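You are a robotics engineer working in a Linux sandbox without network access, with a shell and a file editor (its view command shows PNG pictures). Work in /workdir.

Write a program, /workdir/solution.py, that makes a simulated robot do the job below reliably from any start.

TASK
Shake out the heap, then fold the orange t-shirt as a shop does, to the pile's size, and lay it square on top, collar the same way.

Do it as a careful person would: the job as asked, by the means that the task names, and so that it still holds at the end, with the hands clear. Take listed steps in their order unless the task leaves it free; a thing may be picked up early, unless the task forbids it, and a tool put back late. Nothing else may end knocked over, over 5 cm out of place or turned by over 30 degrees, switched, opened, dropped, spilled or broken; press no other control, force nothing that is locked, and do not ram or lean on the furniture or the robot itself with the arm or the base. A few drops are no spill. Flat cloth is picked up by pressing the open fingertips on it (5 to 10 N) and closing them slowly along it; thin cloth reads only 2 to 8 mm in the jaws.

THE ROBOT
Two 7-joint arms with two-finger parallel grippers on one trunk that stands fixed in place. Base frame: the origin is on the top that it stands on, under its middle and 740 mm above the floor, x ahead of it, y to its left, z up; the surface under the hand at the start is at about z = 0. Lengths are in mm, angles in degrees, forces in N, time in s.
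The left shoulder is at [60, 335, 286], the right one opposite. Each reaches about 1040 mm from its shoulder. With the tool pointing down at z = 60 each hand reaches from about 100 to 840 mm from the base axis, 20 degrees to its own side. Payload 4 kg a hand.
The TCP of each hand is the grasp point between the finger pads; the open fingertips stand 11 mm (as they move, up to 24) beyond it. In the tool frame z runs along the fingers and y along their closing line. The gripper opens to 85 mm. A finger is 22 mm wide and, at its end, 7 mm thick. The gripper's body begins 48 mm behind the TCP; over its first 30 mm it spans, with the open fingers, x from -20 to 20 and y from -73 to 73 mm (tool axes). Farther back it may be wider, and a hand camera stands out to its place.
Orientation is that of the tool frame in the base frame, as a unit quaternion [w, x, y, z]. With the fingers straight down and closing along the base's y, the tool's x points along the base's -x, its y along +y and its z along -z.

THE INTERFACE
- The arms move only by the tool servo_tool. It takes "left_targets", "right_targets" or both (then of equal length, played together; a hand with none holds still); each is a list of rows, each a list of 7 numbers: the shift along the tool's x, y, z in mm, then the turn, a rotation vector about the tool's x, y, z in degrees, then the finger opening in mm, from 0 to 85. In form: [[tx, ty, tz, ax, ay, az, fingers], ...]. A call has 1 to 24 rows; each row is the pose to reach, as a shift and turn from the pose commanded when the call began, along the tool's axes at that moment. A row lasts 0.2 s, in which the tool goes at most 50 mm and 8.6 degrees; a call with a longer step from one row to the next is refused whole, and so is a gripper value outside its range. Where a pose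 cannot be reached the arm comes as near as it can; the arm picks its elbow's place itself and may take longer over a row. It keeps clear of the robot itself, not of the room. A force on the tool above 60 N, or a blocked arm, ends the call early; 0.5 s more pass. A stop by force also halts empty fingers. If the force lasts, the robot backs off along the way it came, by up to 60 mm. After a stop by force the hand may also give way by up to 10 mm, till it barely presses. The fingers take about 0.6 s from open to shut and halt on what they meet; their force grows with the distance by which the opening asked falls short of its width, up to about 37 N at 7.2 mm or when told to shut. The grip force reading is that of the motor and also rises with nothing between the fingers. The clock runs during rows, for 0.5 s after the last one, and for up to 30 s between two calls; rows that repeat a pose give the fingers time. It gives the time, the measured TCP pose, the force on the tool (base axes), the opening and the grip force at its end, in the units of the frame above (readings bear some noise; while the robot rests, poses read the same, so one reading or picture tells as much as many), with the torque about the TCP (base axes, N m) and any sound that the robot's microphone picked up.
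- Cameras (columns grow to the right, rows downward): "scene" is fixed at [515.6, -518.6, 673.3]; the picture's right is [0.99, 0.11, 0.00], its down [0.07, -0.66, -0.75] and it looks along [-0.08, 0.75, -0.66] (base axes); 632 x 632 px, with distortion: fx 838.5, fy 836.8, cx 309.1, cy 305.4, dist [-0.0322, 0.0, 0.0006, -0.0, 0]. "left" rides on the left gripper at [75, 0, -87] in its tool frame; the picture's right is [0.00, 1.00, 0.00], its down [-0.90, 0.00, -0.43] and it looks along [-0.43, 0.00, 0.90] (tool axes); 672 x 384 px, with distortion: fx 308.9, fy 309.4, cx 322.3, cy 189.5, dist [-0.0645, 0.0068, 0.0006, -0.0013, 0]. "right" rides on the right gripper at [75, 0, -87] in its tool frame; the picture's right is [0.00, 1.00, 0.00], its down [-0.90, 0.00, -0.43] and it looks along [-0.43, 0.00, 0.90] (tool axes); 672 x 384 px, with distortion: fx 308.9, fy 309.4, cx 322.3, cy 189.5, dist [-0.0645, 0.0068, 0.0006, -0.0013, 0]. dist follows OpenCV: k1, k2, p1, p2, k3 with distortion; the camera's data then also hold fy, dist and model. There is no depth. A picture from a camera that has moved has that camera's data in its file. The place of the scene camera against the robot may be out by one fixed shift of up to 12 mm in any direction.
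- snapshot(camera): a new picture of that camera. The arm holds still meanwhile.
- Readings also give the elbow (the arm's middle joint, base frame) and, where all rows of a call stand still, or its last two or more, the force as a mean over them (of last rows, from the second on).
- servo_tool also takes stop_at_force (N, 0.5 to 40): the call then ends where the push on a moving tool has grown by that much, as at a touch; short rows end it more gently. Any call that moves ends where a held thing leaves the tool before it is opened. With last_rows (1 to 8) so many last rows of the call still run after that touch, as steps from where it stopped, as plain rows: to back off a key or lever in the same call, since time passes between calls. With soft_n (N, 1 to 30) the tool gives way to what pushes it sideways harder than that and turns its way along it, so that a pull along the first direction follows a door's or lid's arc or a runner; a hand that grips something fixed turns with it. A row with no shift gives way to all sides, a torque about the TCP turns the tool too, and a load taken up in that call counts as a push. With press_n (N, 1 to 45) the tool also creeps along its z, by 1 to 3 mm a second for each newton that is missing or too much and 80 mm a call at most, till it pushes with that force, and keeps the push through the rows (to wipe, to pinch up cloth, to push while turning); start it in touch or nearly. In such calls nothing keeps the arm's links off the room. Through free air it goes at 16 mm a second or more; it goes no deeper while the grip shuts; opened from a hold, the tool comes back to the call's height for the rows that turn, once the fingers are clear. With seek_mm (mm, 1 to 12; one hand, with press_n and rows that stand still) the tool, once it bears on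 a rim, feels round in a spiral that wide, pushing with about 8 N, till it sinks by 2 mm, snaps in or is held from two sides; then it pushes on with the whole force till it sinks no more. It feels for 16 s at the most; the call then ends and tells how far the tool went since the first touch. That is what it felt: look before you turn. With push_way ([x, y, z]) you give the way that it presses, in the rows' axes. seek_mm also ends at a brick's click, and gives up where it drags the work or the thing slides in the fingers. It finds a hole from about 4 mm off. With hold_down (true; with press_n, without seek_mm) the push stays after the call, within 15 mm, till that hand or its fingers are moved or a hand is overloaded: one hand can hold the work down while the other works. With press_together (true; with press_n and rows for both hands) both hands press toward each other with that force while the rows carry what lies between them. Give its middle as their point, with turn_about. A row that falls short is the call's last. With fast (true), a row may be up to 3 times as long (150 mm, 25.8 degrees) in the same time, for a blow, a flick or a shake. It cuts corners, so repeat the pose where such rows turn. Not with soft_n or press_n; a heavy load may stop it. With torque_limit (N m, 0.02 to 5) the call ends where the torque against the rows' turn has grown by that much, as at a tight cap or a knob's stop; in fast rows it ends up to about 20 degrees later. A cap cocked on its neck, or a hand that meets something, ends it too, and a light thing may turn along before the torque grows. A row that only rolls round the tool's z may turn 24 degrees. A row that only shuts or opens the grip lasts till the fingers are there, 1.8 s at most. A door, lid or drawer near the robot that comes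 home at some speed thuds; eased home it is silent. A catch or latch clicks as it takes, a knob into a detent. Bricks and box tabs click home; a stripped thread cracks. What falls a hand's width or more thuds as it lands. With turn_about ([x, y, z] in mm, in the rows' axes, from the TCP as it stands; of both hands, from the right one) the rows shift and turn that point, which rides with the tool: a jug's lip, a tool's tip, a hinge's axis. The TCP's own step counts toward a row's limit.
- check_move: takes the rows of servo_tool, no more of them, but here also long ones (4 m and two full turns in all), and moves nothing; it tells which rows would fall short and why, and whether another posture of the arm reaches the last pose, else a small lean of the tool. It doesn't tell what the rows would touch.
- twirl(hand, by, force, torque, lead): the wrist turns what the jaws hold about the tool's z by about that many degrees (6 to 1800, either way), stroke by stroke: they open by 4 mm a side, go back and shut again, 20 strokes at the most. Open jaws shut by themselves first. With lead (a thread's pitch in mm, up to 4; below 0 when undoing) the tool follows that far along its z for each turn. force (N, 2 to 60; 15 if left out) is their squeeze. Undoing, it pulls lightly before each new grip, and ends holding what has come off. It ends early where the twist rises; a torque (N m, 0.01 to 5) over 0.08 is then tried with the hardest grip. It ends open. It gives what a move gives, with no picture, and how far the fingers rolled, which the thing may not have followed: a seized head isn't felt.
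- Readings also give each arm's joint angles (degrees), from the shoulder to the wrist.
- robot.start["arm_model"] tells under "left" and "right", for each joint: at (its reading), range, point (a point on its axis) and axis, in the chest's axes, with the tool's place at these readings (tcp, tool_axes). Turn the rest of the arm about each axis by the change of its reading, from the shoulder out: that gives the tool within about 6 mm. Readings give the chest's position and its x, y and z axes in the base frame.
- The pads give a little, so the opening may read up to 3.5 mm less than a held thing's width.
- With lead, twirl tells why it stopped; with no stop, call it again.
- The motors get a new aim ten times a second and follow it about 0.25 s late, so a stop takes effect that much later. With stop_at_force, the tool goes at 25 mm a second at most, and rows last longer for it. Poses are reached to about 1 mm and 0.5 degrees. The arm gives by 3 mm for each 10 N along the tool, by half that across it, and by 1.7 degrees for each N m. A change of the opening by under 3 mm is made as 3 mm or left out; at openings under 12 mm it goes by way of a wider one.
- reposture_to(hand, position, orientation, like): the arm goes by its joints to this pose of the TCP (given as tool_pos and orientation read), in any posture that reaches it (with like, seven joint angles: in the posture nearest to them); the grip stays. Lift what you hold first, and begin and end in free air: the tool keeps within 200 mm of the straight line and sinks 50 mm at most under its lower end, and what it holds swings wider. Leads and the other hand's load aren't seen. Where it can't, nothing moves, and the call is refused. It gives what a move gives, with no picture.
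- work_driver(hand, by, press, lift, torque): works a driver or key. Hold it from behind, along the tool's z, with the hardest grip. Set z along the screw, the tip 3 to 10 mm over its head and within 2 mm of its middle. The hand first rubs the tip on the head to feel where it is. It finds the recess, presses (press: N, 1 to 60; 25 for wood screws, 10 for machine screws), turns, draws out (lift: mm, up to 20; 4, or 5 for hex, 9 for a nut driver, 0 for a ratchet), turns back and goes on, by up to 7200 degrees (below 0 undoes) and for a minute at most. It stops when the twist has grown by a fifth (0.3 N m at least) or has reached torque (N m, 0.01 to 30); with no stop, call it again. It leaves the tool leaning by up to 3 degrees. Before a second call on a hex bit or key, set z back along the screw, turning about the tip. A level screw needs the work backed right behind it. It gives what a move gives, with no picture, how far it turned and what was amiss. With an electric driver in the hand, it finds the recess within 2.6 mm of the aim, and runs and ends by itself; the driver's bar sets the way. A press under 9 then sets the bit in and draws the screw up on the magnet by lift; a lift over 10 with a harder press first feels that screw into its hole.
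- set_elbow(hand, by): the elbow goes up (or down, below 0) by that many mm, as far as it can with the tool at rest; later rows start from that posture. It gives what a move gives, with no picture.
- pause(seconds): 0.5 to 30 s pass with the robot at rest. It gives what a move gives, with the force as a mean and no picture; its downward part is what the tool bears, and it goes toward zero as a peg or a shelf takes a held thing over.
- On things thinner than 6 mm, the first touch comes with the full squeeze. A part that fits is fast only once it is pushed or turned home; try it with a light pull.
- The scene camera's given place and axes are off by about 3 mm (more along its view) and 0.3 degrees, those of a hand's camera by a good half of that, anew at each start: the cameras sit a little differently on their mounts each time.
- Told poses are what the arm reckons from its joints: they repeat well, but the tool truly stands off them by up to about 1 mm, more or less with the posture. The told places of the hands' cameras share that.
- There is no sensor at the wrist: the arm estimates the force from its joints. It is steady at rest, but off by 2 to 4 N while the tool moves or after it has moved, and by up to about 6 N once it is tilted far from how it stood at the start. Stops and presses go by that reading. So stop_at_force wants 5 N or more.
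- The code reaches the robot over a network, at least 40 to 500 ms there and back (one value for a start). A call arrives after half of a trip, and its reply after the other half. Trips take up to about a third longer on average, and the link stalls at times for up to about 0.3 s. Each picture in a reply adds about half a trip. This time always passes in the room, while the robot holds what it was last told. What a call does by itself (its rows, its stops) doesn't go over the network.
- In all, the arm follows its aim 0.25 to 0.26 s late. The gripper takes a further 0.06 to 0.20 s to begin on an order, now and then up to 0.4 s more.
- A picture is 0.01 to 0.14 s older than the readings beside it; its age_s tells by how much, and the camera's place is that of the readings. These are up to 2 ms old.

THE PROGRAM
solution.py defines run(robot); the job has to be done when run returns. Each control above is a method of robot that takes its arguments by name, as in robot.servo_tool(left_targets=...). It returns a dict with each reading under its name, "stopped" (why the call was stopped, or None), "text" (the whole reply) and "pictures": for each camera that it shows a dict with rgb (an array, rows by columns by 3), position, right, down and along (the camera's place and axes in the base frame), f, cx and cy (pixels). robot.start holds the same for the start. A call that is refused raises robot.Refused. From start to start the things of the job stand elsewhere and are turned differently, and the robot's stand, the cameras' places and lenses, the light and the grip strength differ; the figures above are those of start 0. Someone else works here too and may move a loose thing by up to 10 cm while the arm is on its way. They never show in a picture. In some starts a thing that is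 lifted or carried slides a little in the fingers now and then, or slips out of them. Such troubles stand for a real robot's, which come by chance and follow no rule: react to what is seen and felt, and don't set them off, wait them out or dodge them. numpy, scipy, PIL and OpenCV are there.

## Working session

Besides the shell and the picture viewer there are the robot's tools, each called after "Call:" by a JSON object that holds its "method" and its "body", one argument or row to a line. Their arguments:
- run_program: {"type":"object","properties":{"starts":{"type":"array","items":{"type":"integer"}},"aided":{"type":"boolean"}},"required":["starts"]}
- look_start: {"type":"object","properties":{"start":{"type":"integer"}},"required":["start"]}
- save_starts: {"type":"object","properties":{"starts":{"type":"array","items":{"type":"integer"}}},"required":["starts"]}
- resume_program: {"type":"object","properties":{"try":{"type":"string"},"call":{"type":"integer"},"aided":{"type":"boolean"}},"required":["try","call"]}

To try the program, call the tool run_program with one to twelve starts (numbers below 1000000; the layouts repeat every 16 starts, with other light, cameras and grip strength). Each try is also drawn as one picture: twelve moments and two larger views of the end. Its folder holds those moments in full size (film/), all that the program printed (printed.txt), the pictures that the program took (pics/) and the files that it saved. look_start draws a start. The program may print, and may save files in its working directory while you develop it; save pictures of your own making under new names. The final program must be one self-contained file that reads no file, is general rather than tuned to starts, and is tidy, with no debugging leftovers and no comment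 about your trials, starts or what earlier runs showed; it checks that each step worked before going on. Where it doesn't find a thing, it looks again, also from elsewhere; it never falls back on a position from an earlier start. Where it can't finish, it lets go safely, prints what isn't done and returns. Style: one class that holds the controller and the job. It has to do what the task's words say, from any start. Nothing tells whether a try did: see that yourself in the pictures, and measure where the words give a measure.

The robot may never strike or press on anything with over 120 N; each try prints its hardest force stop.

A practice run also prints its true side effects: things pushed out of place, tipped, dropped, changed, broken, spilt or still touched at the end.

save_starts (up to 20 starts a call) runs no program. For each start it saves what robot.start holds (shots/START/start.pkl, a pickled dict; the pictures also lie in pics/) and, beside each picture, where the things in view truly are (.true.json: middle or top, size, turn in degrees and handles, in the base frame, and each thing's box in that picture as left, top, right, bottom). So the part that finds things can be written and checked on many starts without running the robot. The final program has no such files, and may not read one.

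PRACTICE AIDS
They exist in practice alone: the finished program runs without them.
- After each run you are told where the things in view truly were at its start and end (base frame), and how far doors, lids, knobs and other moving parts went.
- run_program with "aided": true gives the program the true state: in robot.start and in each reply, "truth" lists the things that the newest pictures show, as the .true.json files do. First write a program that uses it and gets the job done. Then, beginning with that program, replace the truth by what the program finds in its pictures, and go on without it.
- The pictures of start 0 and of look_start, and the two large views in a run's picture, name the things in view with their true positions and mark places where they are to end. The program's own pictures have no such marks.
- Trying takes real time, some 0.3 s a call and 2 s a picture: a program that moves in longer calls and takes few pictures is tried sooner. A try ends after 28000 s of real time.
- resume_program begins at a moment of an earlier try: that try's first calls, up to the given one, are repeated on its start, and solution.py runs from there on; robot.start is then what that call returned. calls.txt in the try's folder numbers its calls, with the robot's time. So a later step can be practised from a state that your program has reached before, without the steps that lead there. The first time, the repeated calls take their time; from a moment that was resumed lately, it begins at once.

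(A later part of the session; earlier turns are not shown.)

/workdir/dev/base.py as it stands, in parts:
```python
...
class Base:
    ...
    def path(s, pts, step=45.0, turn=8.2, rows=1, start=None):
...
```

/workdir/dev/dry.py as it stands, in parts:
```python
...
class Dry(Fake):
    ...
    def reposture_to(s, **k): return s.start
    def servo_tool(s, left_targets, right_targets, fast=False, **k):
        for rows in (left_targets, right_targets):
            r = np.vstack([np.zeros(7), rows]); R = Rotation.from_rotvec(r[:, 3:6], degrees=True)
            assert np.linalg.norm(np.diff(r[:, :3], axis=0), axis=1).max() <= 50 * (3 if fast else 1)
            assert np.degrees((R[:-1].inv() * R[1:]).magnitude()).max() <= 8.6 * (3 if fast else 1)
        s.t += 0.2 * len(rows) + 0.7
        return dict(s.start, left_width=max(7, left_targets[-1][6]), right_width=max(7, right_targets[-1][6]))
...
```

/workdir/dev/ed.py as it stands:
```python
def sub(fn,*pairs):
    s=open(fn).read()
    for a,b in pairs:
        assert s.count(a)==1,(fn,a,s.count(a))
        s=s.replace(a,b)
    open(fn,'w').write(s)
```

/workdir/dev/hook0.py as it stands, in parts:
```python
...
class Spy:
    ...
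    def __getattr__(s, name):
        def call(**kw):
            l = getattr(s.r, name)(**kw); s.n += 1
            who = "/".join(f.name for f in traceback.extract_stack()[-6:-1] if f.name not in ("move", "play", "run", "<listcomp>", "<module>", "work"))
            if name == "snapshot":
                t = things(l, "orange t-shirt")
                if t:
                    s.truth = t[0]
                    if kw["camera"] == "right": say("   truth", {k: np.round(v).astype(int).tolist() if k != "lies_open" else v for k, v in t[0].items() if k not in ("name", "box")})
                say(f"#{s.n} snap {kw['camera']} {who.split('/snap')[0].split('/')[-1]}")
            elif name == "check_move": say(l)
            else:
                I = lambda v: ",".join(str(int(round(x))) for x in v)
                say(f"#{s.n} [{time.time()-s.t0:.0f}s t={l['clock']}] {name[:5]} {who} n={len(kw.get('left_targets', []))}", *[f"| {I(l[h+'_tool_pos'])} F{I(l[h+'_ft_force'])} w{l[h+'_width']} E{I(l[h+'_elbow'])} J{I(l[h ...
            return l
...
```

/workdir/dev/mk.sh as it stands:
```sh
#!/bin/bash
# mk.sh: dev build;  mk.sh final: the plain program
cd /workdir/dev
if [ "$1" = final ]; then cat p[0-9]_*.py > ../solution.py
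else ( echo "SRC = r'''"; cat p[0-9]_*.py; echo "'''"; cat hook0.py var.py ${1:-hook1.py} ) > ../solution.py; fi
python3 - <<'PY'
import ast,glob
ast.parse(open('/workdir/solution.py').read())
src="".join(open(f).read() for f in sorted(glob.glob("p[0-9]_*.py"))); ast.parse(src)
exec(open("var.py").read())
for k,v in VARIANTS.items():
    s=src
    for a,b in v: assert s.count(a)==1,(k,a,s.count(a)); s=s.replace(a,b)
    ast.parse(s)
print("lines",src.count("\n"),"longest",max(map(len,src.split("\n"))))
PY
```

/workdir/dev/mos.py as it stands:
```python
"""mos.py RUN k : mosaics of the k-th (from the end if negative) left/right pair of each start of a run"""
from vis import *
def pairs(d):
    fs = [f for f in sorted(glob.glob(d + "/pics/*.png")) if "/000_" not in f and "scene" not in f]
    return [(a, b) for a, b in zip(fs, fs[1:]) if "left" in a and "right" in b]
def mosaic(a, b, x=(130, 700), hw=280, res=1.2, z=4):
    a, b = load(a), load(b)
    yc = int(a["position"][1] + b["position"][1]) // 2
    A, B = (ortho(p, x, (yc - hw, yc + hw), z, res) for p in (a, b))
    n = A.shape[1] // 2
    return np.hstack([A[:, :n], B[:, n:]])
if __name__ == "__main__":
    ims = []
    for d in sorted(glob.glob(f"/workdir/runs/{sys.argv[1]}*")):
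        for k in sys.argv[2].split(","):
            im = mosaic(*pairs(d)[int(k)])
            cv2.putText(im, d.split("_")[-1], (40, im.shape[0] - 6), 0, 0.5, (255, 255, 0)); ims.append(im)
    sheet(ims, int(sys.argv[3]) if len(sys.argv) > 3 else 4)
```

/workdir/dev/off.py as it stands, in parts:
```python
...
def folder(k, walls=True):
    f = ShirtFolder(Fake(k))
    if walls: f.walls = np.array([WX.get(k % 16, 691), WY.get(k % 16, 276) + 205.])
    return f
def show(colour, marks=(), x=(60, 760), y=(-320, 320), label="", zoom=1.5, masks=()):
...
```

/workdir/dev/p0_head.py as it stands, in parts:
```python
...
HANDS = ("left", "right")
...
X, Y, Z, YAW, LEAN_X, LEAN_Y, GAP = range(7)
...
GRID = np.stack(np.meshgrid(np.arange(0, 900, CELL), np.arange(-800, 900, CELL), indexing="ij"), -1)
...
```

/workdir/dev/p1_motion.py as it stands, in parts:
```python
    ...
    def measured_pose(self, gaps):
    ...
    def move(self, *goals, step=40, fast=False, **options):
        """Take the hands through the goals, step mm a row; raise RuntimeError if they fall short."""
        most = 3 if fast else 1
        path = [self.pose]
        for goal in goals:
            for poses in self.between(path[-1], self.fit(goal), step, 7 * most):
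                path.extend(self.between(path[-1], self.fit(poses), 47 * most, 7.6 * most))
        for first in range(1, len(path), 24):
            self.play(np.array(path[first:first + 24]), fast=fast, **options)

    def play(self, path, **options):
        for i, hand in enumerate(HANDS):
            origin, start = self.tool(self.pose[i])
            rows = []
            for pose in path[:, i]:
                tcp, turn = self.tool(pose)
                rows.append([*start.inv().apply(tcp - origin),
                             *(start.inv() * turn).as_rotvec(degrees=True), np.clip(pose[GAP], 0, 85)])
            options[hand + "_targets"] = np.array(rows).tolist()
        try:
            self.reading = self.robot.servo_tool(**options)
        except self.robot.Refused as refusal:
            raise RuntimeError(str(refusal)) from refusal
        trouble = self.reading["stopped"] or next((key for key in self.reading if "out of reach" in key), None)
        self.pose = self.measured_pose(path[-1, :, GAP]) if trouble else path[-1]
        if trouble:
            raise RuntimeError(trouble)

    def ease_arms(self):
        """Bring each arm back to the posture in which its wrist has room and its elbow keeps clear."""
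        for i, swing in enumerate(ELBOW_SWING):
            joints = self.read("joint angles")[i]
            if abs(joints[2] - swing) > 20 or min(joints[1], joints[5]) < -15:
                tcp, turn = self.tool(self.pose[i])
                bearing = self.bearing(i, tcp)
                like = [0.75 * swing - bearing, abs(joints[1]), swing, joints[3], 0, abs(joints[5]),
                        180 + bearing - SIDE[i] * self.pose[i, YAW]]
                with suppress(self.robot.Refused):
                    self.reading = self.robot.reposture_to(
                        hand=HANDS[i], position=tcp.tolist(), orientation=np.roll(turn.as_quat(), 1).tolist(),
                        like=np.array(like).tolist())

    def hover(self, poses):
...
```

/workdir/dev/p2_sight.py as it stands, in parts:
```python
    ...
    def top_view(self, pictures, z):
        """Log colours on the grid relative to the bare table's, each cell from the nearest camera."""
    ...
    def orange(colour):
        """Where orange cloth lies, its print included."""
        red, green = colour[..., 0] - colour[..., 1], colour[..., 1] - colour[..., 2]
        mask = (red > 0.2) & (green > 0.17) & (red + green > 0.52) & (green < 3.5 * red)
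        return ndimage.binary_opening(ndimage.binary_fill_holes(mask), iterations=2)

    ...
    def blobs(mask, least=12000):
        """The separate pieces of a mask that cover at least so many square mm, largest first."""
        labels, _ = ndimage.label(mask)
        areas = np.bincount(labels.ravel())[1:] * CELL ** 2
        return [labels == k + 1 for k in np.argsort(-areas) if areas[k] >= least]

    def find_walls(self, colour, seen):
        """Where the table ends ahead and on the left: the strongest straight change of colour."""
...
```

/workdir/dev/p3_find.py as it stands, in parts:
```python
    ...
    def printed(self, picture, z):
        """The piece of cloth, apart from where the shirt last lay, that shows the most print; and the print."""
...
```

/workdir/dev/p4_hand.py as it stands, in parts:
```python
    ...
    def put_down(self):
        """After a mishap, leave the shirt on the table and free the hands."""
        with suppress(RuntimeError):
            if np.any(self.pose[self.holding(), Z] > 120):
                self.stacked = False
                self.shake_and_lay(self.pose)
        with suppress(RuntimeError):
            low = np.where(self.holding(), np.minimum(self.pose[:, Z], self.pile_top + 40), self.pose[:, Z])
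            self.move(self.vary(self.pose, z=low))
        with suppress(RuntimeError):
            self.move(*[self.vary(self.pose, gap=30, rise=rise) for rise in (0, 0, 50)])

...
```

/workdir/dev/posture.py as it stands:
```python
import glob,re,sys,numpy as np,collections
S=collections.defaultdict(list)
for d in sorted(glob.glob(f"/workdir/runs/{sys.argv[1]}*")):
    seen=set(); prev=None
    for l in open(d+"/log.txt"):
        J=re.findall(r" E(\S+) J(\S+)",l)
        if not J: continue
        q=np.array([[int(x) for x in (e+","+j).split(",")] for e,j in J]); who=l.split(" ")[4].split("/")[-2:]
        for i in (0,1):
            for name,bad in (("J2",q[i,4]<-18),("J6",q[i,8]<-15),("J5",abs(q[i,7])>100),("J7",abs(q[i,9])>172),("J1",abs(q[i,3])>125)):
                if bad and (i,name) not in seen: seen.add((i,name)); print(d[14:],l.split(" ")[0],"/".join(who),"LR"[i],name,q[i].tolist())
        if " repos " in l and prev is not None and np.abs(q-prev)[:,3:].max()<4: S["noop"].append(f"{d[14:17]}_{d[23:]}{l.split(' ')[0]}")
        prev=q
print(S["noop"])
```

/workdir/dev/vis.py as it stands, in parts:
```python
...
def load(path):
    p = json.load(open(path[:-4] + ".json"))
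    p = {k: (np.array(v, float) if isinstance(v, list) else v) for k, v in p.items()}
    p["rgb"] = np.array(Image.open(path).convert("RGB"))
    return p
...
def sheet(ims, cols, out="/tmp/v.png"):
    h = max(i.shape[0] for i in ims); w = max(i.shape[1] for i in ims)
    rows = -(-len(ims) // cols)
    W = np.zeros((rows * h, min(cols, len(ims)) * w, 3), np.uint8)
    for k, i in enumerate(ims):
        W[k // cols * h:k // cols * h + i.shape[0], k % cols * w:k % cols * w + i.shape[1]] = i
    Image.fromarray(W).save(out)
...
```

```bash
cd /workdir/dev; cat > /tmp/e.py <<'EOF'
from ed import sub
sub("p1_motion.py",
('''        try:
            self.reading = self.robot.servo_tool(**options)
''','''        self.command(self.robot.servo_tool, path[-1], **options)

    def command(self, control, goal, **arguments):
        """Call a control that is to leave the hands at the goal; raise RuntimeError if it falls short."""
        try:
            self.reading = control(**arguments)
'''),
("self.measured_pose(path[-1, :, GAP]) if trouble else path[-1]","self.measured_pose(goal[:, GAP]) if trouble else goal"),
('''step mm a row; raise RuntimeError if they fall short."""''','''step mm a row."""'''),
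('''                with suppress(self.robot.Refused):
                    self.reading = self.robot.reposture_to(
                        hand=HANDS[i], position=tcp.tolist(), orientation=np.roll(turn.as_quat(), 1).tolist(),
                        like=np.array(like).tolist())
''','''                with suppress(RuntimeError):
                    self.command(self.robot.reposture_to, self.pose, hand=HANDS[i], position=tcp.tolist(),
                                 orientation=np.roll(turn.as_quat(), 1).tolist(), like=np.array(like).tolist())
'''),
('''                with suppress(self.robot.Refused):
                    self.reading = self.robot.set_elbow(hand=hand, by=150)
''','''                with suppress(RuntimeError):
                    self.command(self.robot.set_elbow, self.pose, hand=hand, by=150)
'''))
sub("hook0.py",('("move", "play",','("move", "play", "command",'),("[-6:-1]","[-7:-1]"))
EOF
PYTHONPATH=. python /tmp/e.py; bash mk.sh; python dry.py 017_start114 2>&1 | tail -7
```

```text
lines 789 longest 117
final 9.831477590188882 [ 7.3 -1.3] -6.384112006754293
DONE
sim 132.4 cpu 8.484776020050049
tip (array([250., 100.]), 170)
tip (array([ 450., -350.]), 10, 45)
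[[569.  181.2  81.   90.    0.    0.   26. ]
 [639.  -98.8  81.  -80.    0.    0.   26. ]]
```

Call:
{"method": "run_program", "body": {
  "starts": [156,157,158,159,160,161,162,163,167,168,169,170]
}}

```text
start 156: the program ran to its end; ended at 183 s after 86 calls; force stops 0; side effects: none; picture: runs/024_start156/film.png
truly, at the start (base frame, mm): orange t-shirt middle [536.0, -18.0, 32.0], its own corners (two of the hem, then the upper outer ends) [[458.0, -32.0, 1.0], [529.0, -16.0, 1.0], [597.0, -111.0, 1.0], [472.0, 52.0, 1.0]], the middle of its top edge [622.0, -31.0, 5.0], 21% lying open; yellow plug middle [436.0, 226.0, 6.0], turned -179.0 degrees; yellow plug middle [394.0, 226.0, 6.0], turned -1.0 degrees; blue plug middle [361.0, 226.0, 6.0], turned -179.0 degrees; blue plug middle [319.0, 226.0, 6.0], turned -1.0 degrees; black plug middle [286.0, 226.0, 6.0], turned -179.0 degrees; yellow lead middle [415.0, 308.0, 3.0]; blue lead middle [340.0, 308.0, 3.0]; black plug middle [244.0, 226.0, 6.0], turned -1.0 degrees; folded orange t-shirt middle [342.0, -460.0, 31.0], turned -100.0 degrees; red plug middle [211.0, 226.0, 6.0], turned -179.0 degrees; folded orange t-shirt middle [352.0, -463.0, 10.0], turned -103.0 degrees; black lead middle [265.0, 308.0, 3.0]; red plug middle [169.0, 226.0, 6.0], turned -1.0 degrees; red lead middle [190.0, 308.0, 3.0]
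truly, at the end (base frame, mm): orange t-shirt middle [344.0, -455.0, 56.0], its own corners (two of the hem, then the upper outer ends) [[434.0, -451.0, 46.0], [419.0, -498.0, 45.0], [358.0, -426.0, 54.0], [396.0, -474.0, 68.0]], the middle of its top edge [456.0, -478.0, 42.0], 26% lying open; folded orange t-shirt middle [342.0, -460.0, 31.0], turned -100.0 degrees

start 157: the program ran to its end; ended at 200 s after 84 calls; force stops 0; side effects: none; picture: runs/024_start157/film.png
truly, at the start (base frame, mm): orange t-shirt middle [574.0, 130.0, 32.0], its own corners (two of the hem, then the upper outer ends) [[494.0, 134.0, 1.0], [568.0, 134.0, 1.0], [613.0, 26.0, 1.0], [527.0, 212.0, 1.0]], the middle of its top edge [655.0, 99.0, 5.0], 21% lying open; yellow plug middle [486.0, 426.0, 6.0], turned -179.0 degrees; yellow plug middle [444.0, 426.0, 6.0], turned -1.0 degrees; blue plug middle [411.0, 426.0, 6.0], turned -179.0 degrees; yellow lead middle [465.0, 508.0, 3.0]; blue plug middle [369.0, 426.0, 6.0], turned -1.0 degrees; blue lead middle [390.0, 508.0, 3.0]; black plug middle [336.0, 426.0, 6.0], turned -179.0 degrees; black lead middle [315.0, 508.0, 3.0]; folded orange t-shirt middle [433.0, -255.0, 31.0], turned -55.0 degrees; folded orange t-shirt middle [438.0, -250.0, 10.0], turned -57.0 degrees
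truly, at the end (base frame, mm): orange t-shirt middle [428.0, -253.0, 55.0], its own corners (two of the hem, then the upper outer ends) [[484.0, -169.0, 51.0], [510.0, -230.0, 45.0], [403.0, -233.0, 50.0], [474.0, -262.0, 59.0]], the middle of its top edge [524.0, -192.0, 43.0], 27% lying open; folded orange t-shirt middle [433.0, -255.0, 31.0], turned -55.0 degrees; folded orange t-shirt middle [438.0, -250.0, 10.0], turned -57.0 degrees

start 158: the program ran to its end; ended at 167 s after 83 calls; force stops 0; side effects: none; picture: runs/024_start158/film.png
truly, at the start (base frame, mm): orange t-shirt middle [513.0, -9.0, 32.0], its own corners (two of the hem, then the upper outer ends) [[434.0, -1.0, 1.0], [507.0, -5.0, 1.0], [546.0, -115.0, 1.0], [471.0, 76.0, 1.0]], the middle of its top edge [593.0, -45.0, 5.0], 21% lying open; yellow plug middle [394.0, 276.0, 6.0], turned -1.0 degrees; yellow plug middle [436.0, 276.0, 6.0], turned -179.0 degrees; blue plug middle [361.0, 276.0, 6.0], turned -179.0 degrees; blue plug middle [319.0, 276.0, 6.0], turned -1.0 degrees; black plug middle [286.0, 276.0, 6.0], turned -179.0 degrees; yellow lead middle [415.0, 358.0, 3.0]; blue lead middle [340.0, 358.0, 3.0]; black plug middle [244.0, 276.0, 6.0], turned -1.0 degrees; folded orange t-shirt middle [368.0, -376.0, 31.0], turned -105.0 degrees; red plug middle [211.0, 276.0, 6.0], turned -179.0 degrees; black lead middle [265.0, 358.0, 3.0]; folded orange t-shirt middle [378.0, -375.0, 10.0], turned -107.0 degrees; red plug middle [169.0, 276.0, 6.0], turned -1.0 degrees; red lead middle [190.0, 358.0, 3.0]
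truly, at the end (base frame, mm): orange t-shirt middle [365.0, -368.0, 55.0], its own corners (two of the hem, then the upper outer ends) [[468.0, -355.0, 44.0], [445.0, -418.0, 54.0], [367.0, -343.0, 48.0], [384.0, -416.0, 58.0]], the middle of its top edge [470.0, -397.0, 45.0], 26% lying open; folded orange t-shirt middle [368.0, -376.0, 31.0], turned -105.0 degrees

start 159: the program ran to its end; ended at 170 s after 83 calls; force stops 0; side effects: none; picture: runs/024_start159/film.png
truly, at the start (base frame, mm): orange t-shirt middle [545.0, 68.0, 32.0], its own corners (two of the hem, then the upper outer ends) [[473.0, 34.0, 1.0], [538.0, 69.0, 1.0], [628.0, -6.0, 1.0], [465.0, 119.0, 1.0]], the middle of its top edge [632.0, 78.0, 5.0], 21% lying open; yellow plug middle [436.0, 276.0, 6.0], turned -179.0 degrees; yellow plug middle [394.0, 276.0, 6.0], turned -1.0 degrees; blue plug middle [361.0, 276.0, 6.0], turned -179.0 degrees; blue plug middle [319.0, 276.0, 6.0], turned -1.0 degrees; black plug middle [286.0, 276.0, 6.0], turned -179.0 degrees; folded orange t-shirt middle [384.0, -376.0, 31.0], turned -118.0 degrees; yellow lead middle [415.0, 358.0, 3.0]; black plug middle [244.0, 276.0, 6.0], turned -1.0 degrees; folded orange t-shirt middle [393.0, -373.0, 10.0], turned -121.0 degrees; blue lead middle [340.0, 358.0, 3.0]; red plug middle [211.0, 276.0, 6.0], turned -179.0 degrees; black lead middle [265.0, 358.0, 3.0]
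truly, at the end (base frame, mm): orange t-shirt middle [378.0, -374.0, 56.0], its own corners (two of the hem, then the upper outer ends) [[464.0, -392.0, 50.0], [444.0, -433.0, 48.0], [390.0, -340.0, 56.0], [389.0, -389.0, 50.0]], the middle of its top edge [487.0, -425.0, 43.0], 27% lying open; folded orange t-shirt middle [393.0, -373.0, 10.0], turned -121.0 degrees

start 160: the program ran to its end; ended at 813 s after 366 calls; force stops 1, the hardest at 107 N; side effects: pressed on the robot itself with the arm or base; picture: runs/024_start160/film.png
truly, at the start (base frame, mm): orange t-shirt middle [576.0, -36.0, 32.0], its own corners (two of the hem, then the upper outer ends) [[497.0, -29.0, 1.0], [570.0, -32.0, 1.0], [611.0, -141.0, 1.0], [532.0, 48.0, 1.0]], the middle of its top edge [656.0, -70.0, 5.0], 21% lying open; yellow plug middle [436.0, 276.0, 6.0], turned -179.0 degrees; yellow plug middle [394.0, 276.0, 6.0], turned -1.0 degrees; blue plug middle [361.0, 276.0, 6.0], turned -179.0 degrees; blue plug middle [319.0, 276.0, 6.0], turned -1.0 degrees; black plug middle [286.0, 276.0, 6.0], turned -179.0 degrees; yellow lead middle [415.0, 358.0, 3.0]; blue lead middle [340.0, 358.0, 3.0]; folded orange t-shirt middle [269.0, -360.0, 31.0], turned -57.0 degrees; folded orange t-shirt middle [274.0, -355.0, 10.0], turned -60.0 degrees; black lead middle [265.0, 358.0, 3.0]; red plug middle [169.0, 276.0, 6.0], turned -1.0 degrees; red lead middle [190.0, 358.0, 3.0]
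truly, at the end (base frame, mm): orange t-shirt middle [447.0, 62.0, 13.0], its own corners (two of the hem, then the upper outer ends) [[662.0, -7.0, 2.0], [652.0, 90.0, 9.0], [296.0, 139.0, 23.0], [383.0, 19.0, 1.0]], the middle of its top edge [266.0, 127.0, 3.0], 52% lying open
The shirt is not shaken out, folded or stacked: it did not come to lie open.

start 161: the program ran to its end; ended at 173 s after 84 calls; force stops 0; side effects: none; picture: runs/024_start161/film.png
truly, at the start (base frame, mm): orange t-shirt middle [531.0, -15.0, 32.0], its own corners (two of the hem, then the upper outer ends) [[452.0, -10.0, 1.0], [525.0, -11.0, 1.0], [568.0, -119.0, 1.0], [486.0, 68.0, 1.0]], the middle of its top edge [612.0, -47.0, 5.0], 21% lying open; yellow plug middle [436.0, 276.0, 6.0], turned -179.0 degrees; yellow plug middle [394.0, 276.0, 6.0], turned -1.0 degrees; blue plug middle [361.0, 276.0, 6.0], turned -179.0 degrees; folded orange t-shirt middle [360.0, -370.0, 31.0], turned -71.0 degrees; blue plug middle [319.0, 276.0, 6.0], turned -1.0 degrees; folded orange t-shirt middle [369.0, -360.0, 10.0], turned -73.0 degrees; black plug middle [286.0, 276.0, 6.0], turned -179.0 degrees; yellow lead middle [415.0, 358.0, 3.0]; blue lead middle [340.0, 358.0, 3.0]; black lead middle [265.0, 358.0, 3.0]
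truly, at the end (base frame, mm): orange t-shirt middle [350.0, -370.0, 56.0], its own corners (two of the hem, then the upper outer ends) [[435.0, -312.0, 50.0], [434.0, -392.0, 46.0], [335.0, -356.0, 52.0], [377.0, -394.0, 53.0]], the middle of its top edge [465.0, -327.0, 48.0], 28% lying open

start 162: the program ran to its end; ended at 173 s after 81 calls; force stops 0; side effects: none; picture: runs/024_start162/film.png
truly, at the start (base frame, mm): orange t-shirt middle [597.0, 95.0, 32.0], its own corners (two of the hem, then the upper outer ends) [[520.0, 117.0, 1.0], [592.0, 100.0, 1.0], [611.0, -15.0, 1.0], [570.0, 186.0, 1.0]], the middle of its top edge [669.0, 46.0, 5.0], 21% lying open; blue plug middle [411.0, 326.0, 6.0], turned -179.0 degrees; yellow plug middle [444.0, 326.0, 6.0], turned -1.0 degrees; blue plug middle [369.0, 326.0, 6.0], turned -1.0 degrees; black plug middle [336.0, 326.0, 6.0], turned -179.0 degrees; yellow plug middle [486.0, 326.0, 6.0], turned -179.0 degrees; folded orange t-shirt middle [346.0, -325.0, 31.0], turned -81.0 degrees; black plug middle [294.0, 326.0, 6.0], turned -1.0 degrees; folded orange t-shirt middle [357.0, -314.0, 10.0], turned -84.0 degrees; red plug middle [261.0, 326.0, 6.0], turned -179.0 degrees; blue lead middle [390.0, 408.0, 3.0]; yellow lead middle [465.0, 408.0, 3.0]; black lead middle [315.0, 408.0, 3.0]; red lead middle [240.0, 408.0, 3.0]
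truly, at the end (base frame, mm): orange t-shirt middle [337.0, -325.0, 55.0], its own corners (two of the hem, then the upper outer ends) [[420.0, -267.0, 47.0], [434.0, -352.0, 53.0], [316.0, -318.0, 47.0], [351.0, -318.0, 52.0]], the middle of its top edge [450.0, -313.0, 43.0], 28% lying open; folded orange t-shirt middle [346.0, -325.0, 31.0], turned -81.0 degrees; folded orange t-shirt middle [357.0, -314.0, 10.0], turned -84.0 degrees

start 163: the program ran to its end; ended at 175 s after 85 calls; force stops 0; side effects: none; picture: runs/024_start163/film.png
truly, at the start (base frame, mm): orange t-shirt middle [562.0, -40.0, 32.0], its own corners (two of the hem, then the upper outer ends) [[483.0, -28.0, 1.0], [556.0, -35.0, 1.0], [590.0, -147.0, 1.0], [523.0, 47.0, 1.0]], the middle of its top edge [639.0, -78.0, 5.0], 21% lying open; yellow plug middle [436.0, 276.0, 6.0], turned -179.0 degrees; yellow plug middle [394.0, 276.0, 6.0], turned -1.0 degrees; blue plug middle [361.0, 276.0, 6.0], turned -179.0 degrees; folded orange t-shirt middle [427.0, -438.0, 31.0], turned -86.0 degrees; blue plug middle [319.0, 276.0, 6.0], turned -1.0 degrees; black plug middle [286.0, 276.0, 6.0], turned -179.0 degrees; folded orange t-shirt middle [439.0, -431.0, 10.0], turned -88.0 degrees; yellow lead middle [415.0, 358.0, 3.0]; black plug middle [244.0, 276.0, 6.0], turned -1.0 degrees; blue lead middle [340.0, 358.0, 3.0]; red plug middle [211.0, 276.0, 6.0], turned -179.0 degrees; black lead middle [265.0, 358.0, 3.0]
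truly, at the end (base frame, mm): orange t-shirt middle [423.0, -431.0, 55.0], its own corners (two of the hem, then the upper outer ends) [[511.0, -387.0, 50.0], [519.0, -463.0, 50.0], [413.0, -404.0, 46.0], [456.0, -462.0, 53.0]], the middle of its top edge [530.0, -426.0, 43.0], 26% lying open; folded orange t-shirt middle [427.0, -438.0, 31.0], turned -86.0 degrees

start 167: the program ran to its end; ended at 187 s after 84 calls; force stops 0; side effects: none; picture: runs/024_start167/film.png
truly, at the start (base frame, mm): orange t-shirt middle [602.0, 296.0, 32.0], its own corners (two of the hem, then the upper outer ends) [[525.0, 273.0, 1.0], [594.0, 298.0, 1.0], [673.0, 211.0, 1.0], [530.0, 358.0, 1.0]], the middle of its top edge [689.0, 294.0, 5.0], 21% lying open; folded orange t-shirt middle [319.0, -172.0, 31.0], turned -100.0 degrees; folded orange t-shirt middle [329.0, -175.0, 10.0], turned -102.0 degrees; blue plug middle [411.0, 526.0, 6.0], turned -179.0 degrees; yellow plug middle [444.0, 526.0, 6.0], turned -1.0 degrees; blue plug middle [369.0, 526.0, 6.0], turned -1.0 degrees; yellow plug middle [486.0, 526.0, 6.0], turned -179.0 degrees; black plug middle [336.0, 526.0, 6.0], turned -179.0 degrees; black plug middle [294.0, 526.0, 6.0], turned -1.0 degrees; blue lead middle [390.0, 608.0, 3.0]; yellow lead middle [465.0, 608.0, 3.0]; red plug middle [261.0, 526.0, 6.0], turned -179.0 degrees; black lead middle [315.0, 608.0, 3.0]; red plug middle [219.0, 526.0, 6.0], turned -1.0 degrees; red lead middle [240.0, 608.0, 3.0]
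truly, at the end (base frame, mm): orange t-shirt middle [314.0, -166.0, 55.0], its own corners (two of the hem, then the upper outer ends) [[413.0, -156.0, 47.0], [395.0, -213.0, 55.0], [304.0, -147.0, 49.0], [305.0, -165.0, 51.0]], the middle of its top edge [429.0, -190.0, 44.0], 27% lying open; folded orange t-shirt middle [319.0, -172.0, 31.0], turned -100.0 degrees

start 168: the program ran to its end; ended at 81 s after 55 calls; force stops 0; side effects: none; picture: runs/024_start168/film.png
truly, at the start (base frame, mm): orange t-shirt middle [470.0, 251.0, 32.0], its own corners (two of the hem, then the upper outer ends) [[393.0, 229.0, 1.0], [463.0, 253.0, 1.0], [540.0, 165.0, 1.0], [399.0, 314.0, 1.0]], the middle of its top edge [557.0, 247.0, 5.0], 20% lying open; folded orange t-shirt middle [310.0, -152.0, 31.0], turned -110.0 degrees; folded orange t-shirt middle [319.0, -149.0, 10.0], turned -113.0 degrees; yellow plug middle [336.0, 476.0, 6.0], turned -179.0 degrees; yellow lead middle [315.0, 558.0, 3.0]; yellow plug middle [294.0, 476.0, 6.0], turned -1.0 degrees; black lead middle [165.0, 558.0, 3.0]
truly, at the end (base frame, mm): orange t-shirt middle [470.0, 251.0, 32.0], its own corners (two of the hem, then the upper outer ends) [[393.0, 229.0, 1.0], [463.0, 253.0, 1.0], [540.0, 165.0, 1.0], [399.0, 314.0, 1.0]], the middle of its top edge [557.0, 247.0, 5.0], 20% lying open
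The shirt is not shaken out, folded or stacked: the heap and the pile were not both found.

start 169: the program ran to its end; ended at 185 s after 88 calls; force stops 0; side effects: none; picture: runs/024_start169/film.png
truly, at the start (base frame, mm): orange t-shirt middle [544.0, 249.0, 32.0], its own corners (two of the hem, then the upper outer ends) [[465.0, 254.0, 1.0], [538.0, 253.0, 1.0], [581.0, 144.0, 1.0], [499.0, 332.0, 1.0]], the middle of its top edge [625.0, 216.0, 5.0], 21% lying open; yellow plug middle [436.0, 476.0, 6.0], turned -179.0 degrees; yellow plug middle [394.0, 476.0, 6.0], turned -1.0 degrees; blue plug middle [361.0, 476.0, 6.0], turned -179.0 degrees; yellow lead middle [415.0, 558.0, 3.0]; blue plug middle [319.0, 476.0, 6.0], turned -1.0 degrees; blue lead middle [340.0, 558.0, 3.0]; black plug middle [286.0, 476.0, 6.0], turned -179.0 degrees; black plug middle [244.0, 476.0, 6.0], turned -1.0 degrees; black lead middle [265.0, 558.0, 3.0]; folded orange t-shirt middle [396.0, -211.0, 31.0], turned -121.0 degrees; folded orange t-shirt middle [404.0, -208.0, 10.0], turned -123.0 degrees
truly, at the end (base frame, mm): orange t-shirt middle [380.0, -206.0, 58.0], its own corners (two of the hem, then the upper outer ends) [[458.0, -209.0, 48.0], [392.0, -296.0, 43.0], [343.0, -189.0, 52.0], [442.0, -148.0, 43.0]], the middle of its top edge [487.0, -286.0, 44.0], 31% lying open; folded orange t-shirt middle [396.0, -211.0, 31.0], turned -121.0 degrees; folded orange t-shirt middle [404.0, -208.0, 10.0], turned -123.0 degrees

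start 170: the program ran to its end; ended at 195 s after 86 calls; force stops 0; side effects: none; picture: runs/024_start170/film.png
truly, at the start (base frame, mm): orange t-shirt middle [466.0, 149.0, 32.0], its own corners (two of the hem, then the upper outer ends) [[389.0, 168.0, 1.0], [461.0, 154.0, 1.0], [485.0, 40.0, 1.0], [436.0, 239.0, 1.0]], the middle of its top edge [540.0, 103.0, 5.0], 21% lying open; yellow plug middle [386.0, 426.0, 6.0], turned -179.0 degrees; folded orange t-shirt middle [331.0, -203.0, 31.0], turned -73.0 degrees; yellow lead middle [365.0, 508.0, 3.0]; folded orange t-shirt middle [341.0, -192.0, 10.0], turned -76.0 degrees; yellow plug middle [344.0, 426.0, 6.0], turned -1.0 degrees; blue lead middle [290.0, 508.0, 3.0]
truly, at the end (base frame, mm): orange t-shirt middle [334.0, -200.0, 56.0], its own corners (two of the hem, then the upper outer ends) [[404.0, -129.0, 48.0], [421.0, -196.0, 55.0], [322.0, -162.0, 51.0], [383.0, -197.0, 55.0]], the middle of its top edge [437.0, -183.0, 44.0], 26% lying open; folded orange t-shirt middle [331.0, -203.0, 31.0], turned -73.0 degrees
```

```bash
cd /workdir/dev; python rep.py 024; python neat.py 024; python posture.py 024
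```

```text
156 e h open 437x310 f f f f strip 166,168,168,162,154 | packet 222x185 w6.4/6.4 | final 6,8,-2,-4 <DONE>
157 e h open 438x310 f f f f strip 172,178,176,162,158 | packet 226x194 w6.8/7.1 | final 8,8,-0,-3 <DONE>
158 e h open 437x306 f f f f strip 172,172,166,160,152 | packet 216x187 w7.1/6.8 | final 9,4,-1,-5 <DONE>
159 e h open 440x300 f f f f strip 166,169,168,173,176 | packet 220x191 w8.0/7.3 | final 8,5,0,-0 <DONE>
160 e h open 438x302 f f f f strip 133,136,146,149,145 <Starting over: its sides did not fold to the pile's width> e h h e e e h open 459x340 f f f f f strip 154,174,164,165,127 | packet 142x196 <Starting over: it did not fold to the pile's size> e e e e e e e e e h 
     #348 spread/spread/spread_by_hem STOP stopped in row 16 (left hand): the force on the tool passed its limit at 107 N (the readings are from after the stop) (hand o
     <Interrupted: stopped in row 16 (left hand): the force on the tool pass> 
     #355 find_shirt/look/hover STOP stopped in row 6 (left hand): the arm was blocked (forearm on something outside)
     
     #356 shake_out/find_shirt/look/hover STOP left : row 1
     
     #357 shake_out/find_shirt/look/hover STOP right : row 1
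     <Starting over: it did not come to lie open>
161 e h open 438x308 f f f f strip 172,176,168,165,156 | packet 224x194 w6.7/9.0 | final 5,3,-2,-0 <DONE>
162 e h open 440x306 f f f f strip 185,190,188,164,168 | packet 222x205 w7.5/6.9 | final 14,4,1,-4 <DONE>
163 e h open 440x306 f f f f strip 172,170,172,164,160 | packet 216x197 w7.2/6.8 | final 7,6,4,-4 <DONE>
167 e h open 436x308 f f f f strip 172,178,173,168,162 | packet 224x192 w7.2/7.2 | final 8,2,-1,-6 <DONE>
168 <Starting over: the heap and the pile were not both found> <Starting over: the heap and the pile were not both found> <Starting over: the heap and the pile were not both found>
169 e h open 437x310 f f f f strip 178,184,182,188,192 | packet 228x215 w6.1/6.8 | final 20,12,-16,-8 <DONE>
170 e h open 437x314 f f f f strip 152,164,167,164,159 | packet 219x190 w9.7/6.5 | final 5,8,-0,-5 <DONE>
156 size [221. 187.] fill 0.894 overhang 24 widths [186. 176. 172.]
157 size [226. 196.] fill 0.893 overhang 22 widths [192. 186. 178.]
158 size [216. 189.] fill 0.918 overhang 16 widths [186. 182. 176.]
159 size [222. 192.] fill 0.912 overhang 22 widths [176. 186. 184.]
024_start167 #79 attempt/carry_to_pile R J2 [-18, -473, 674, 59, -23, 39, 143, -5, 44, -28]
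024_start169 #82 attempt/carry_to_pile R J2 [-12, -447, 684, 56, -20, 36, 143, -1, 33, -50]
['024_167#9', '024_170#8']Traceback (most recent call last):
  File "/workdir/dev/neat.py", line 23, in <module>
    if not sel or str(num(d)) in sel: ims+=one(d)
                                           ~~~^^^
  File "/workdir/dev/neat.py", line 17, in one
    w=[np.ptp(q[abs(q[:,0]-s)<2,1])+2 for s in (-80,0,70)]
       ~~~~~~^^^^^^^^^^^^^^^^^^^^^^
    return _methods._ptp(a, axis=axis, out=out, **kwargs)
           ~~~~~~~~~~~~~^^^^^^^^^^^^^^^^^^^^^^^^^^^^^^^^^
    umr_maximum(a, axis, None, out, keepdims),
    ~~~~~~~~~~~^^^^^^^^^^^^^^^^^^^^^^^^^^^^^^
ValueError: zero-size array to reduction operation maximum which has no identity
```

```bash
cd /workdir/dev; cat > /tmp/a.py <<'EOF'
from off import *
d="/workdir/runs/024_start168"
files=[x for x in sorted(glob.glob(d+"/pics/*.png")) if "/000_" not in x]
f=folder(168,False); ims=[]
for k in range(0,10,2):
    pics=[load(x) for x in files[k:k+2]]
    c,seen=f.top_view(pics,0); w=f.find_walls(c,seen); f.walls=w
    pile,mark=f.printed(pics[1],0)
    B=f.blobs(f.orange(c))
    print(k,w,pics[0]["position"].round() if hasattr(pics[0]["position"],"round") else pics[0]["position"],mark,[(b.sum()*4,GRID[b].mean(0).round()) for b in B])
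    if k<4:
        ims.append(show(c,x=(0,800),y=(-500,750),zoom=1,masks=[(f.orange(c),(0,255,0))]))
        c,_=f.top_view([pics[1]],0); ims.append(show(c,x=(0,800),y=(-500,750),zoom=1,masks=[(f.orange(c),(0,255,0))]))
sheet(ims,2)
EOF
PYTHONPATH=. python /tmp/a.py; head -12 ../runs/024_start168/log.txt | cut -c1-220
```

```text
None
#1 [2s t=2.3] repos survey/survey/ease_arms n=0 | 429,546,354 F1,0,-1 w85.1 E157,391,691 J-30,16,2,79,0,85,-149 | 375,28,304 F0,0,0 w85.1 E169,-202,672 J51,23,4,77,-2,80,133 
#2 [5s t=5.0] repos survey/survey/ease_arms n=0 | 429,546,353 F1,0,-1 w85.1 E158,391,690 J-29,16,2,79,0,85,-149 | 376,28,304 F0,1,1 w85.1 E230,-246,662 J28,27,-33,76,14,81,119 
#3 [12s t=10.7] servo survey/look/hover n=15 | 420,439,460 F0,-1,-1 w85.1 E118,453,684 J-61,20,-58,64,7,106,96 | 419,134,461 F0,1,-1 w85.1 E233,-175,637 J43,34,-16,34,3,100,35 
#4 [16s t=14.3] repos survey/survey/look/hover/ease_arms n=0 | 420,439,461 F1,0,-1 w85.1 E137,371,698 J-25,12,0,66,-10,106,112 | 419,134,461 F0,1,-1 w85.1 E232,-175,637 J43,34,-16,34,3,100,35 
#5 [18s t=16.2] repos survey/survey/look/hover/ease_arms n=0 | 420,439,461 F1,0,-1 w85.1 E137,371,697 J-25,12,0,66,-10,106,112 | 420,134,461 F1,0,1 w85.1 E255,-184,629 J38,36,-34,33,16,101,31 
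#6 snap left look
#7 snap right look
#8 [26s t=20.1] servo survey/look/hover n=3 | 510,439,460 F0,0,0 w85.1 E220,395,670 J-20,24,-1,48,-9,110,106 | 508,134,461 F1,1,2 w85.1 E278,-200,622 J32,38,-33,33,16,91,38 
#9 snap left look
#10 snap right look
#11 [33s t=24.1] servo survey/look/hover n=4 | 420,309,461 F1,1,0 w85.1 E111,345,703 J-10,7,-6,71,-9,102,92 | 420,5,461 F1,-1,0 w85.1 E228,-276,668 J20,25,-36,51,8,100,40 Traceback (most recent call last):
  File "/tmp/a.py", line 1, in <module>
    from off import *
  File "/workdir/dev/off.py", line 3, in <module>
    from vis import load, sheet
  File "/workdir/dev/vis.py", line 1, in <module>
    import json, glob, sys, numpy as np, cv2
ModuleNotFoundError: No module named 'cv2'
```

View /tmp/v.png

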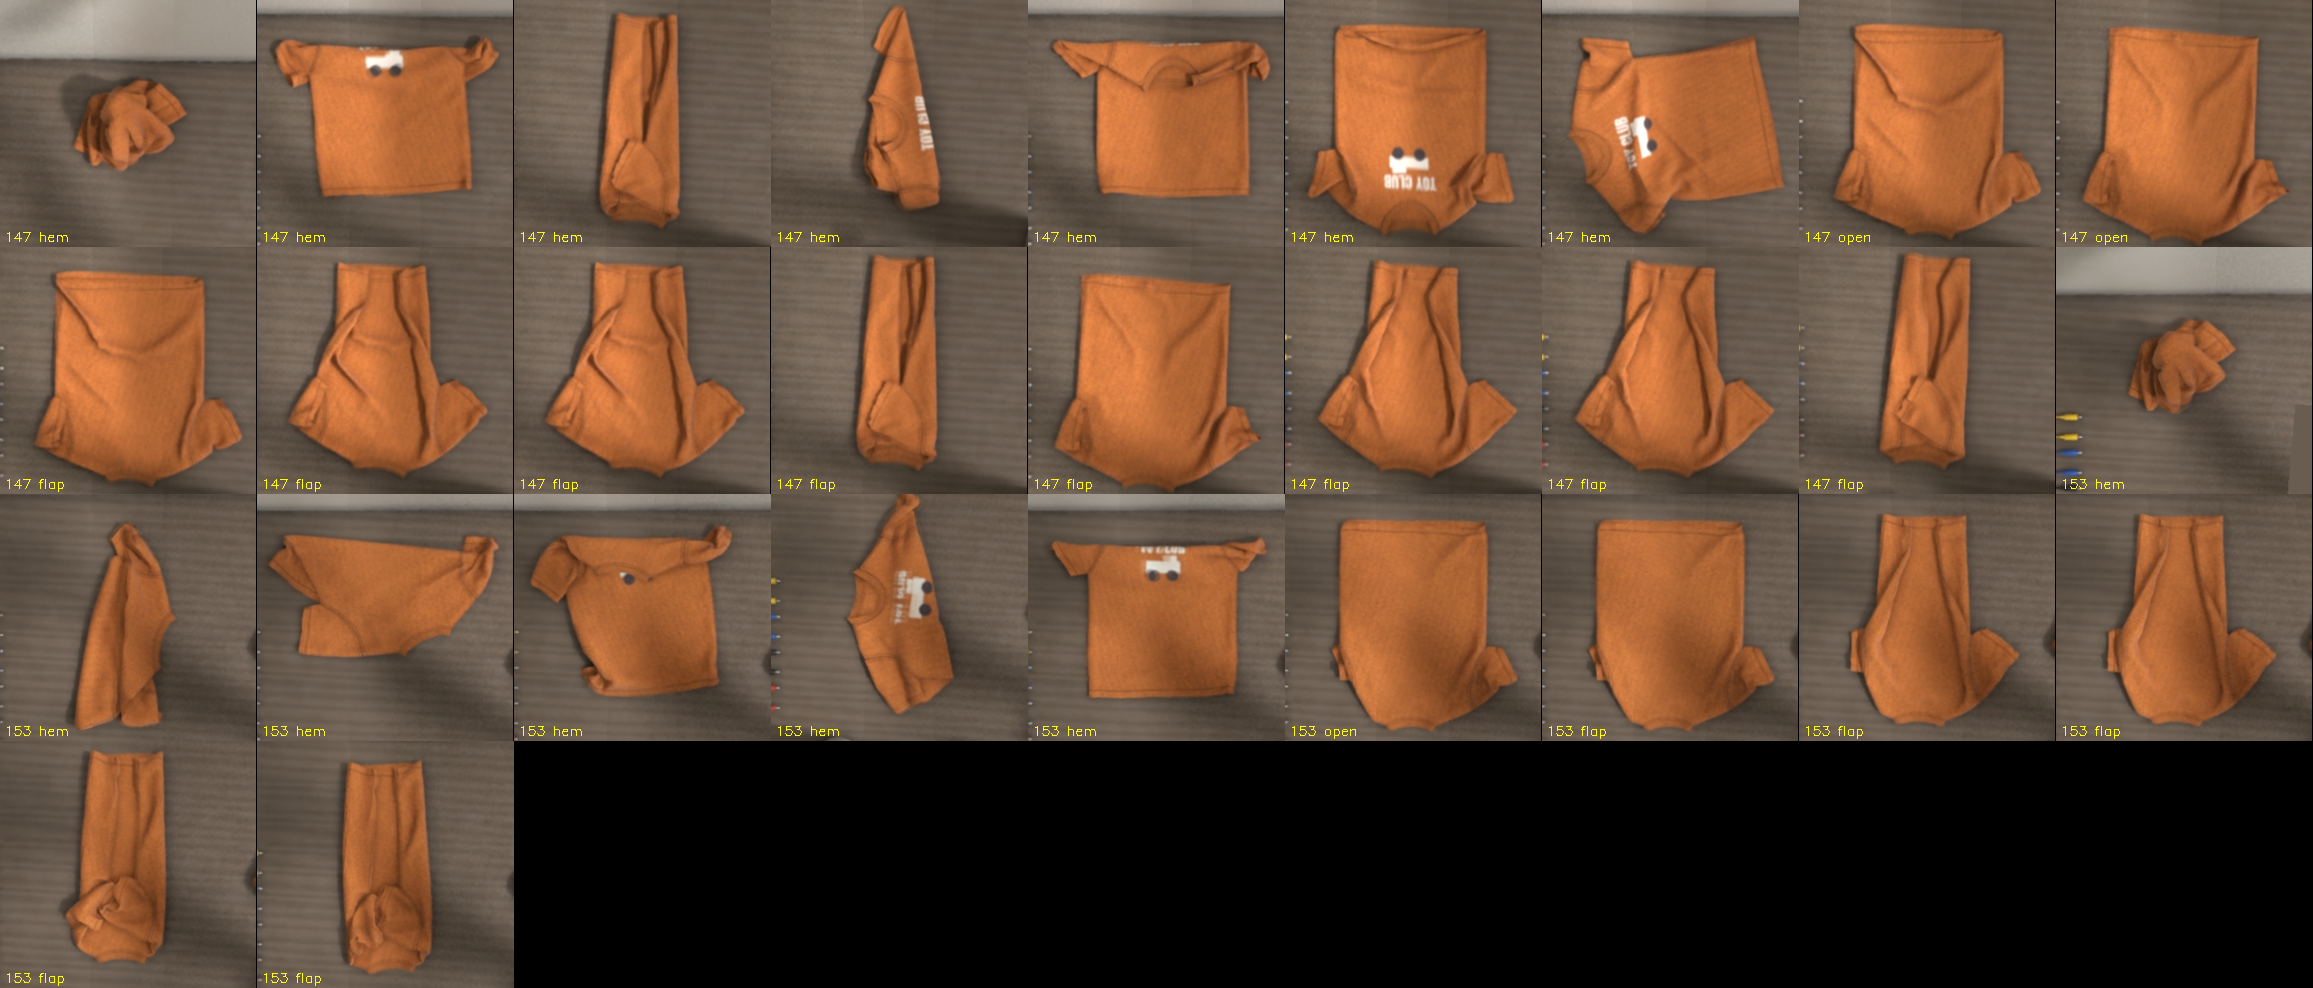

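```bash
cd /workdir/dev; cp /tmp/a.py a.py; python a.py
```

```text
0 [594. 686.] [419. 380. 560.] None [(np.int64(28480), array([473., 248.])), (np.int64(27788), array([ 337., -166.]))]
2 [596. 686.] [508. 378. 559.] None [(np.int64(28028), array([471., 248.]))]
4 [594. 682.] [419. 250. 560.] None [(np.int64(35516), array([ 314., -152.])), (np.int64(29228), array([473., 247.]))]
6 [592. 692.] [420. 502. 555.] None [(np.int64(30364), array([472., 249.]))]
8 [594. 690.] [420. 380. 559.] None [(np.int64(28444), array([473., 248.])), (np.int64(27520), array([ 338., -166.]))]
```

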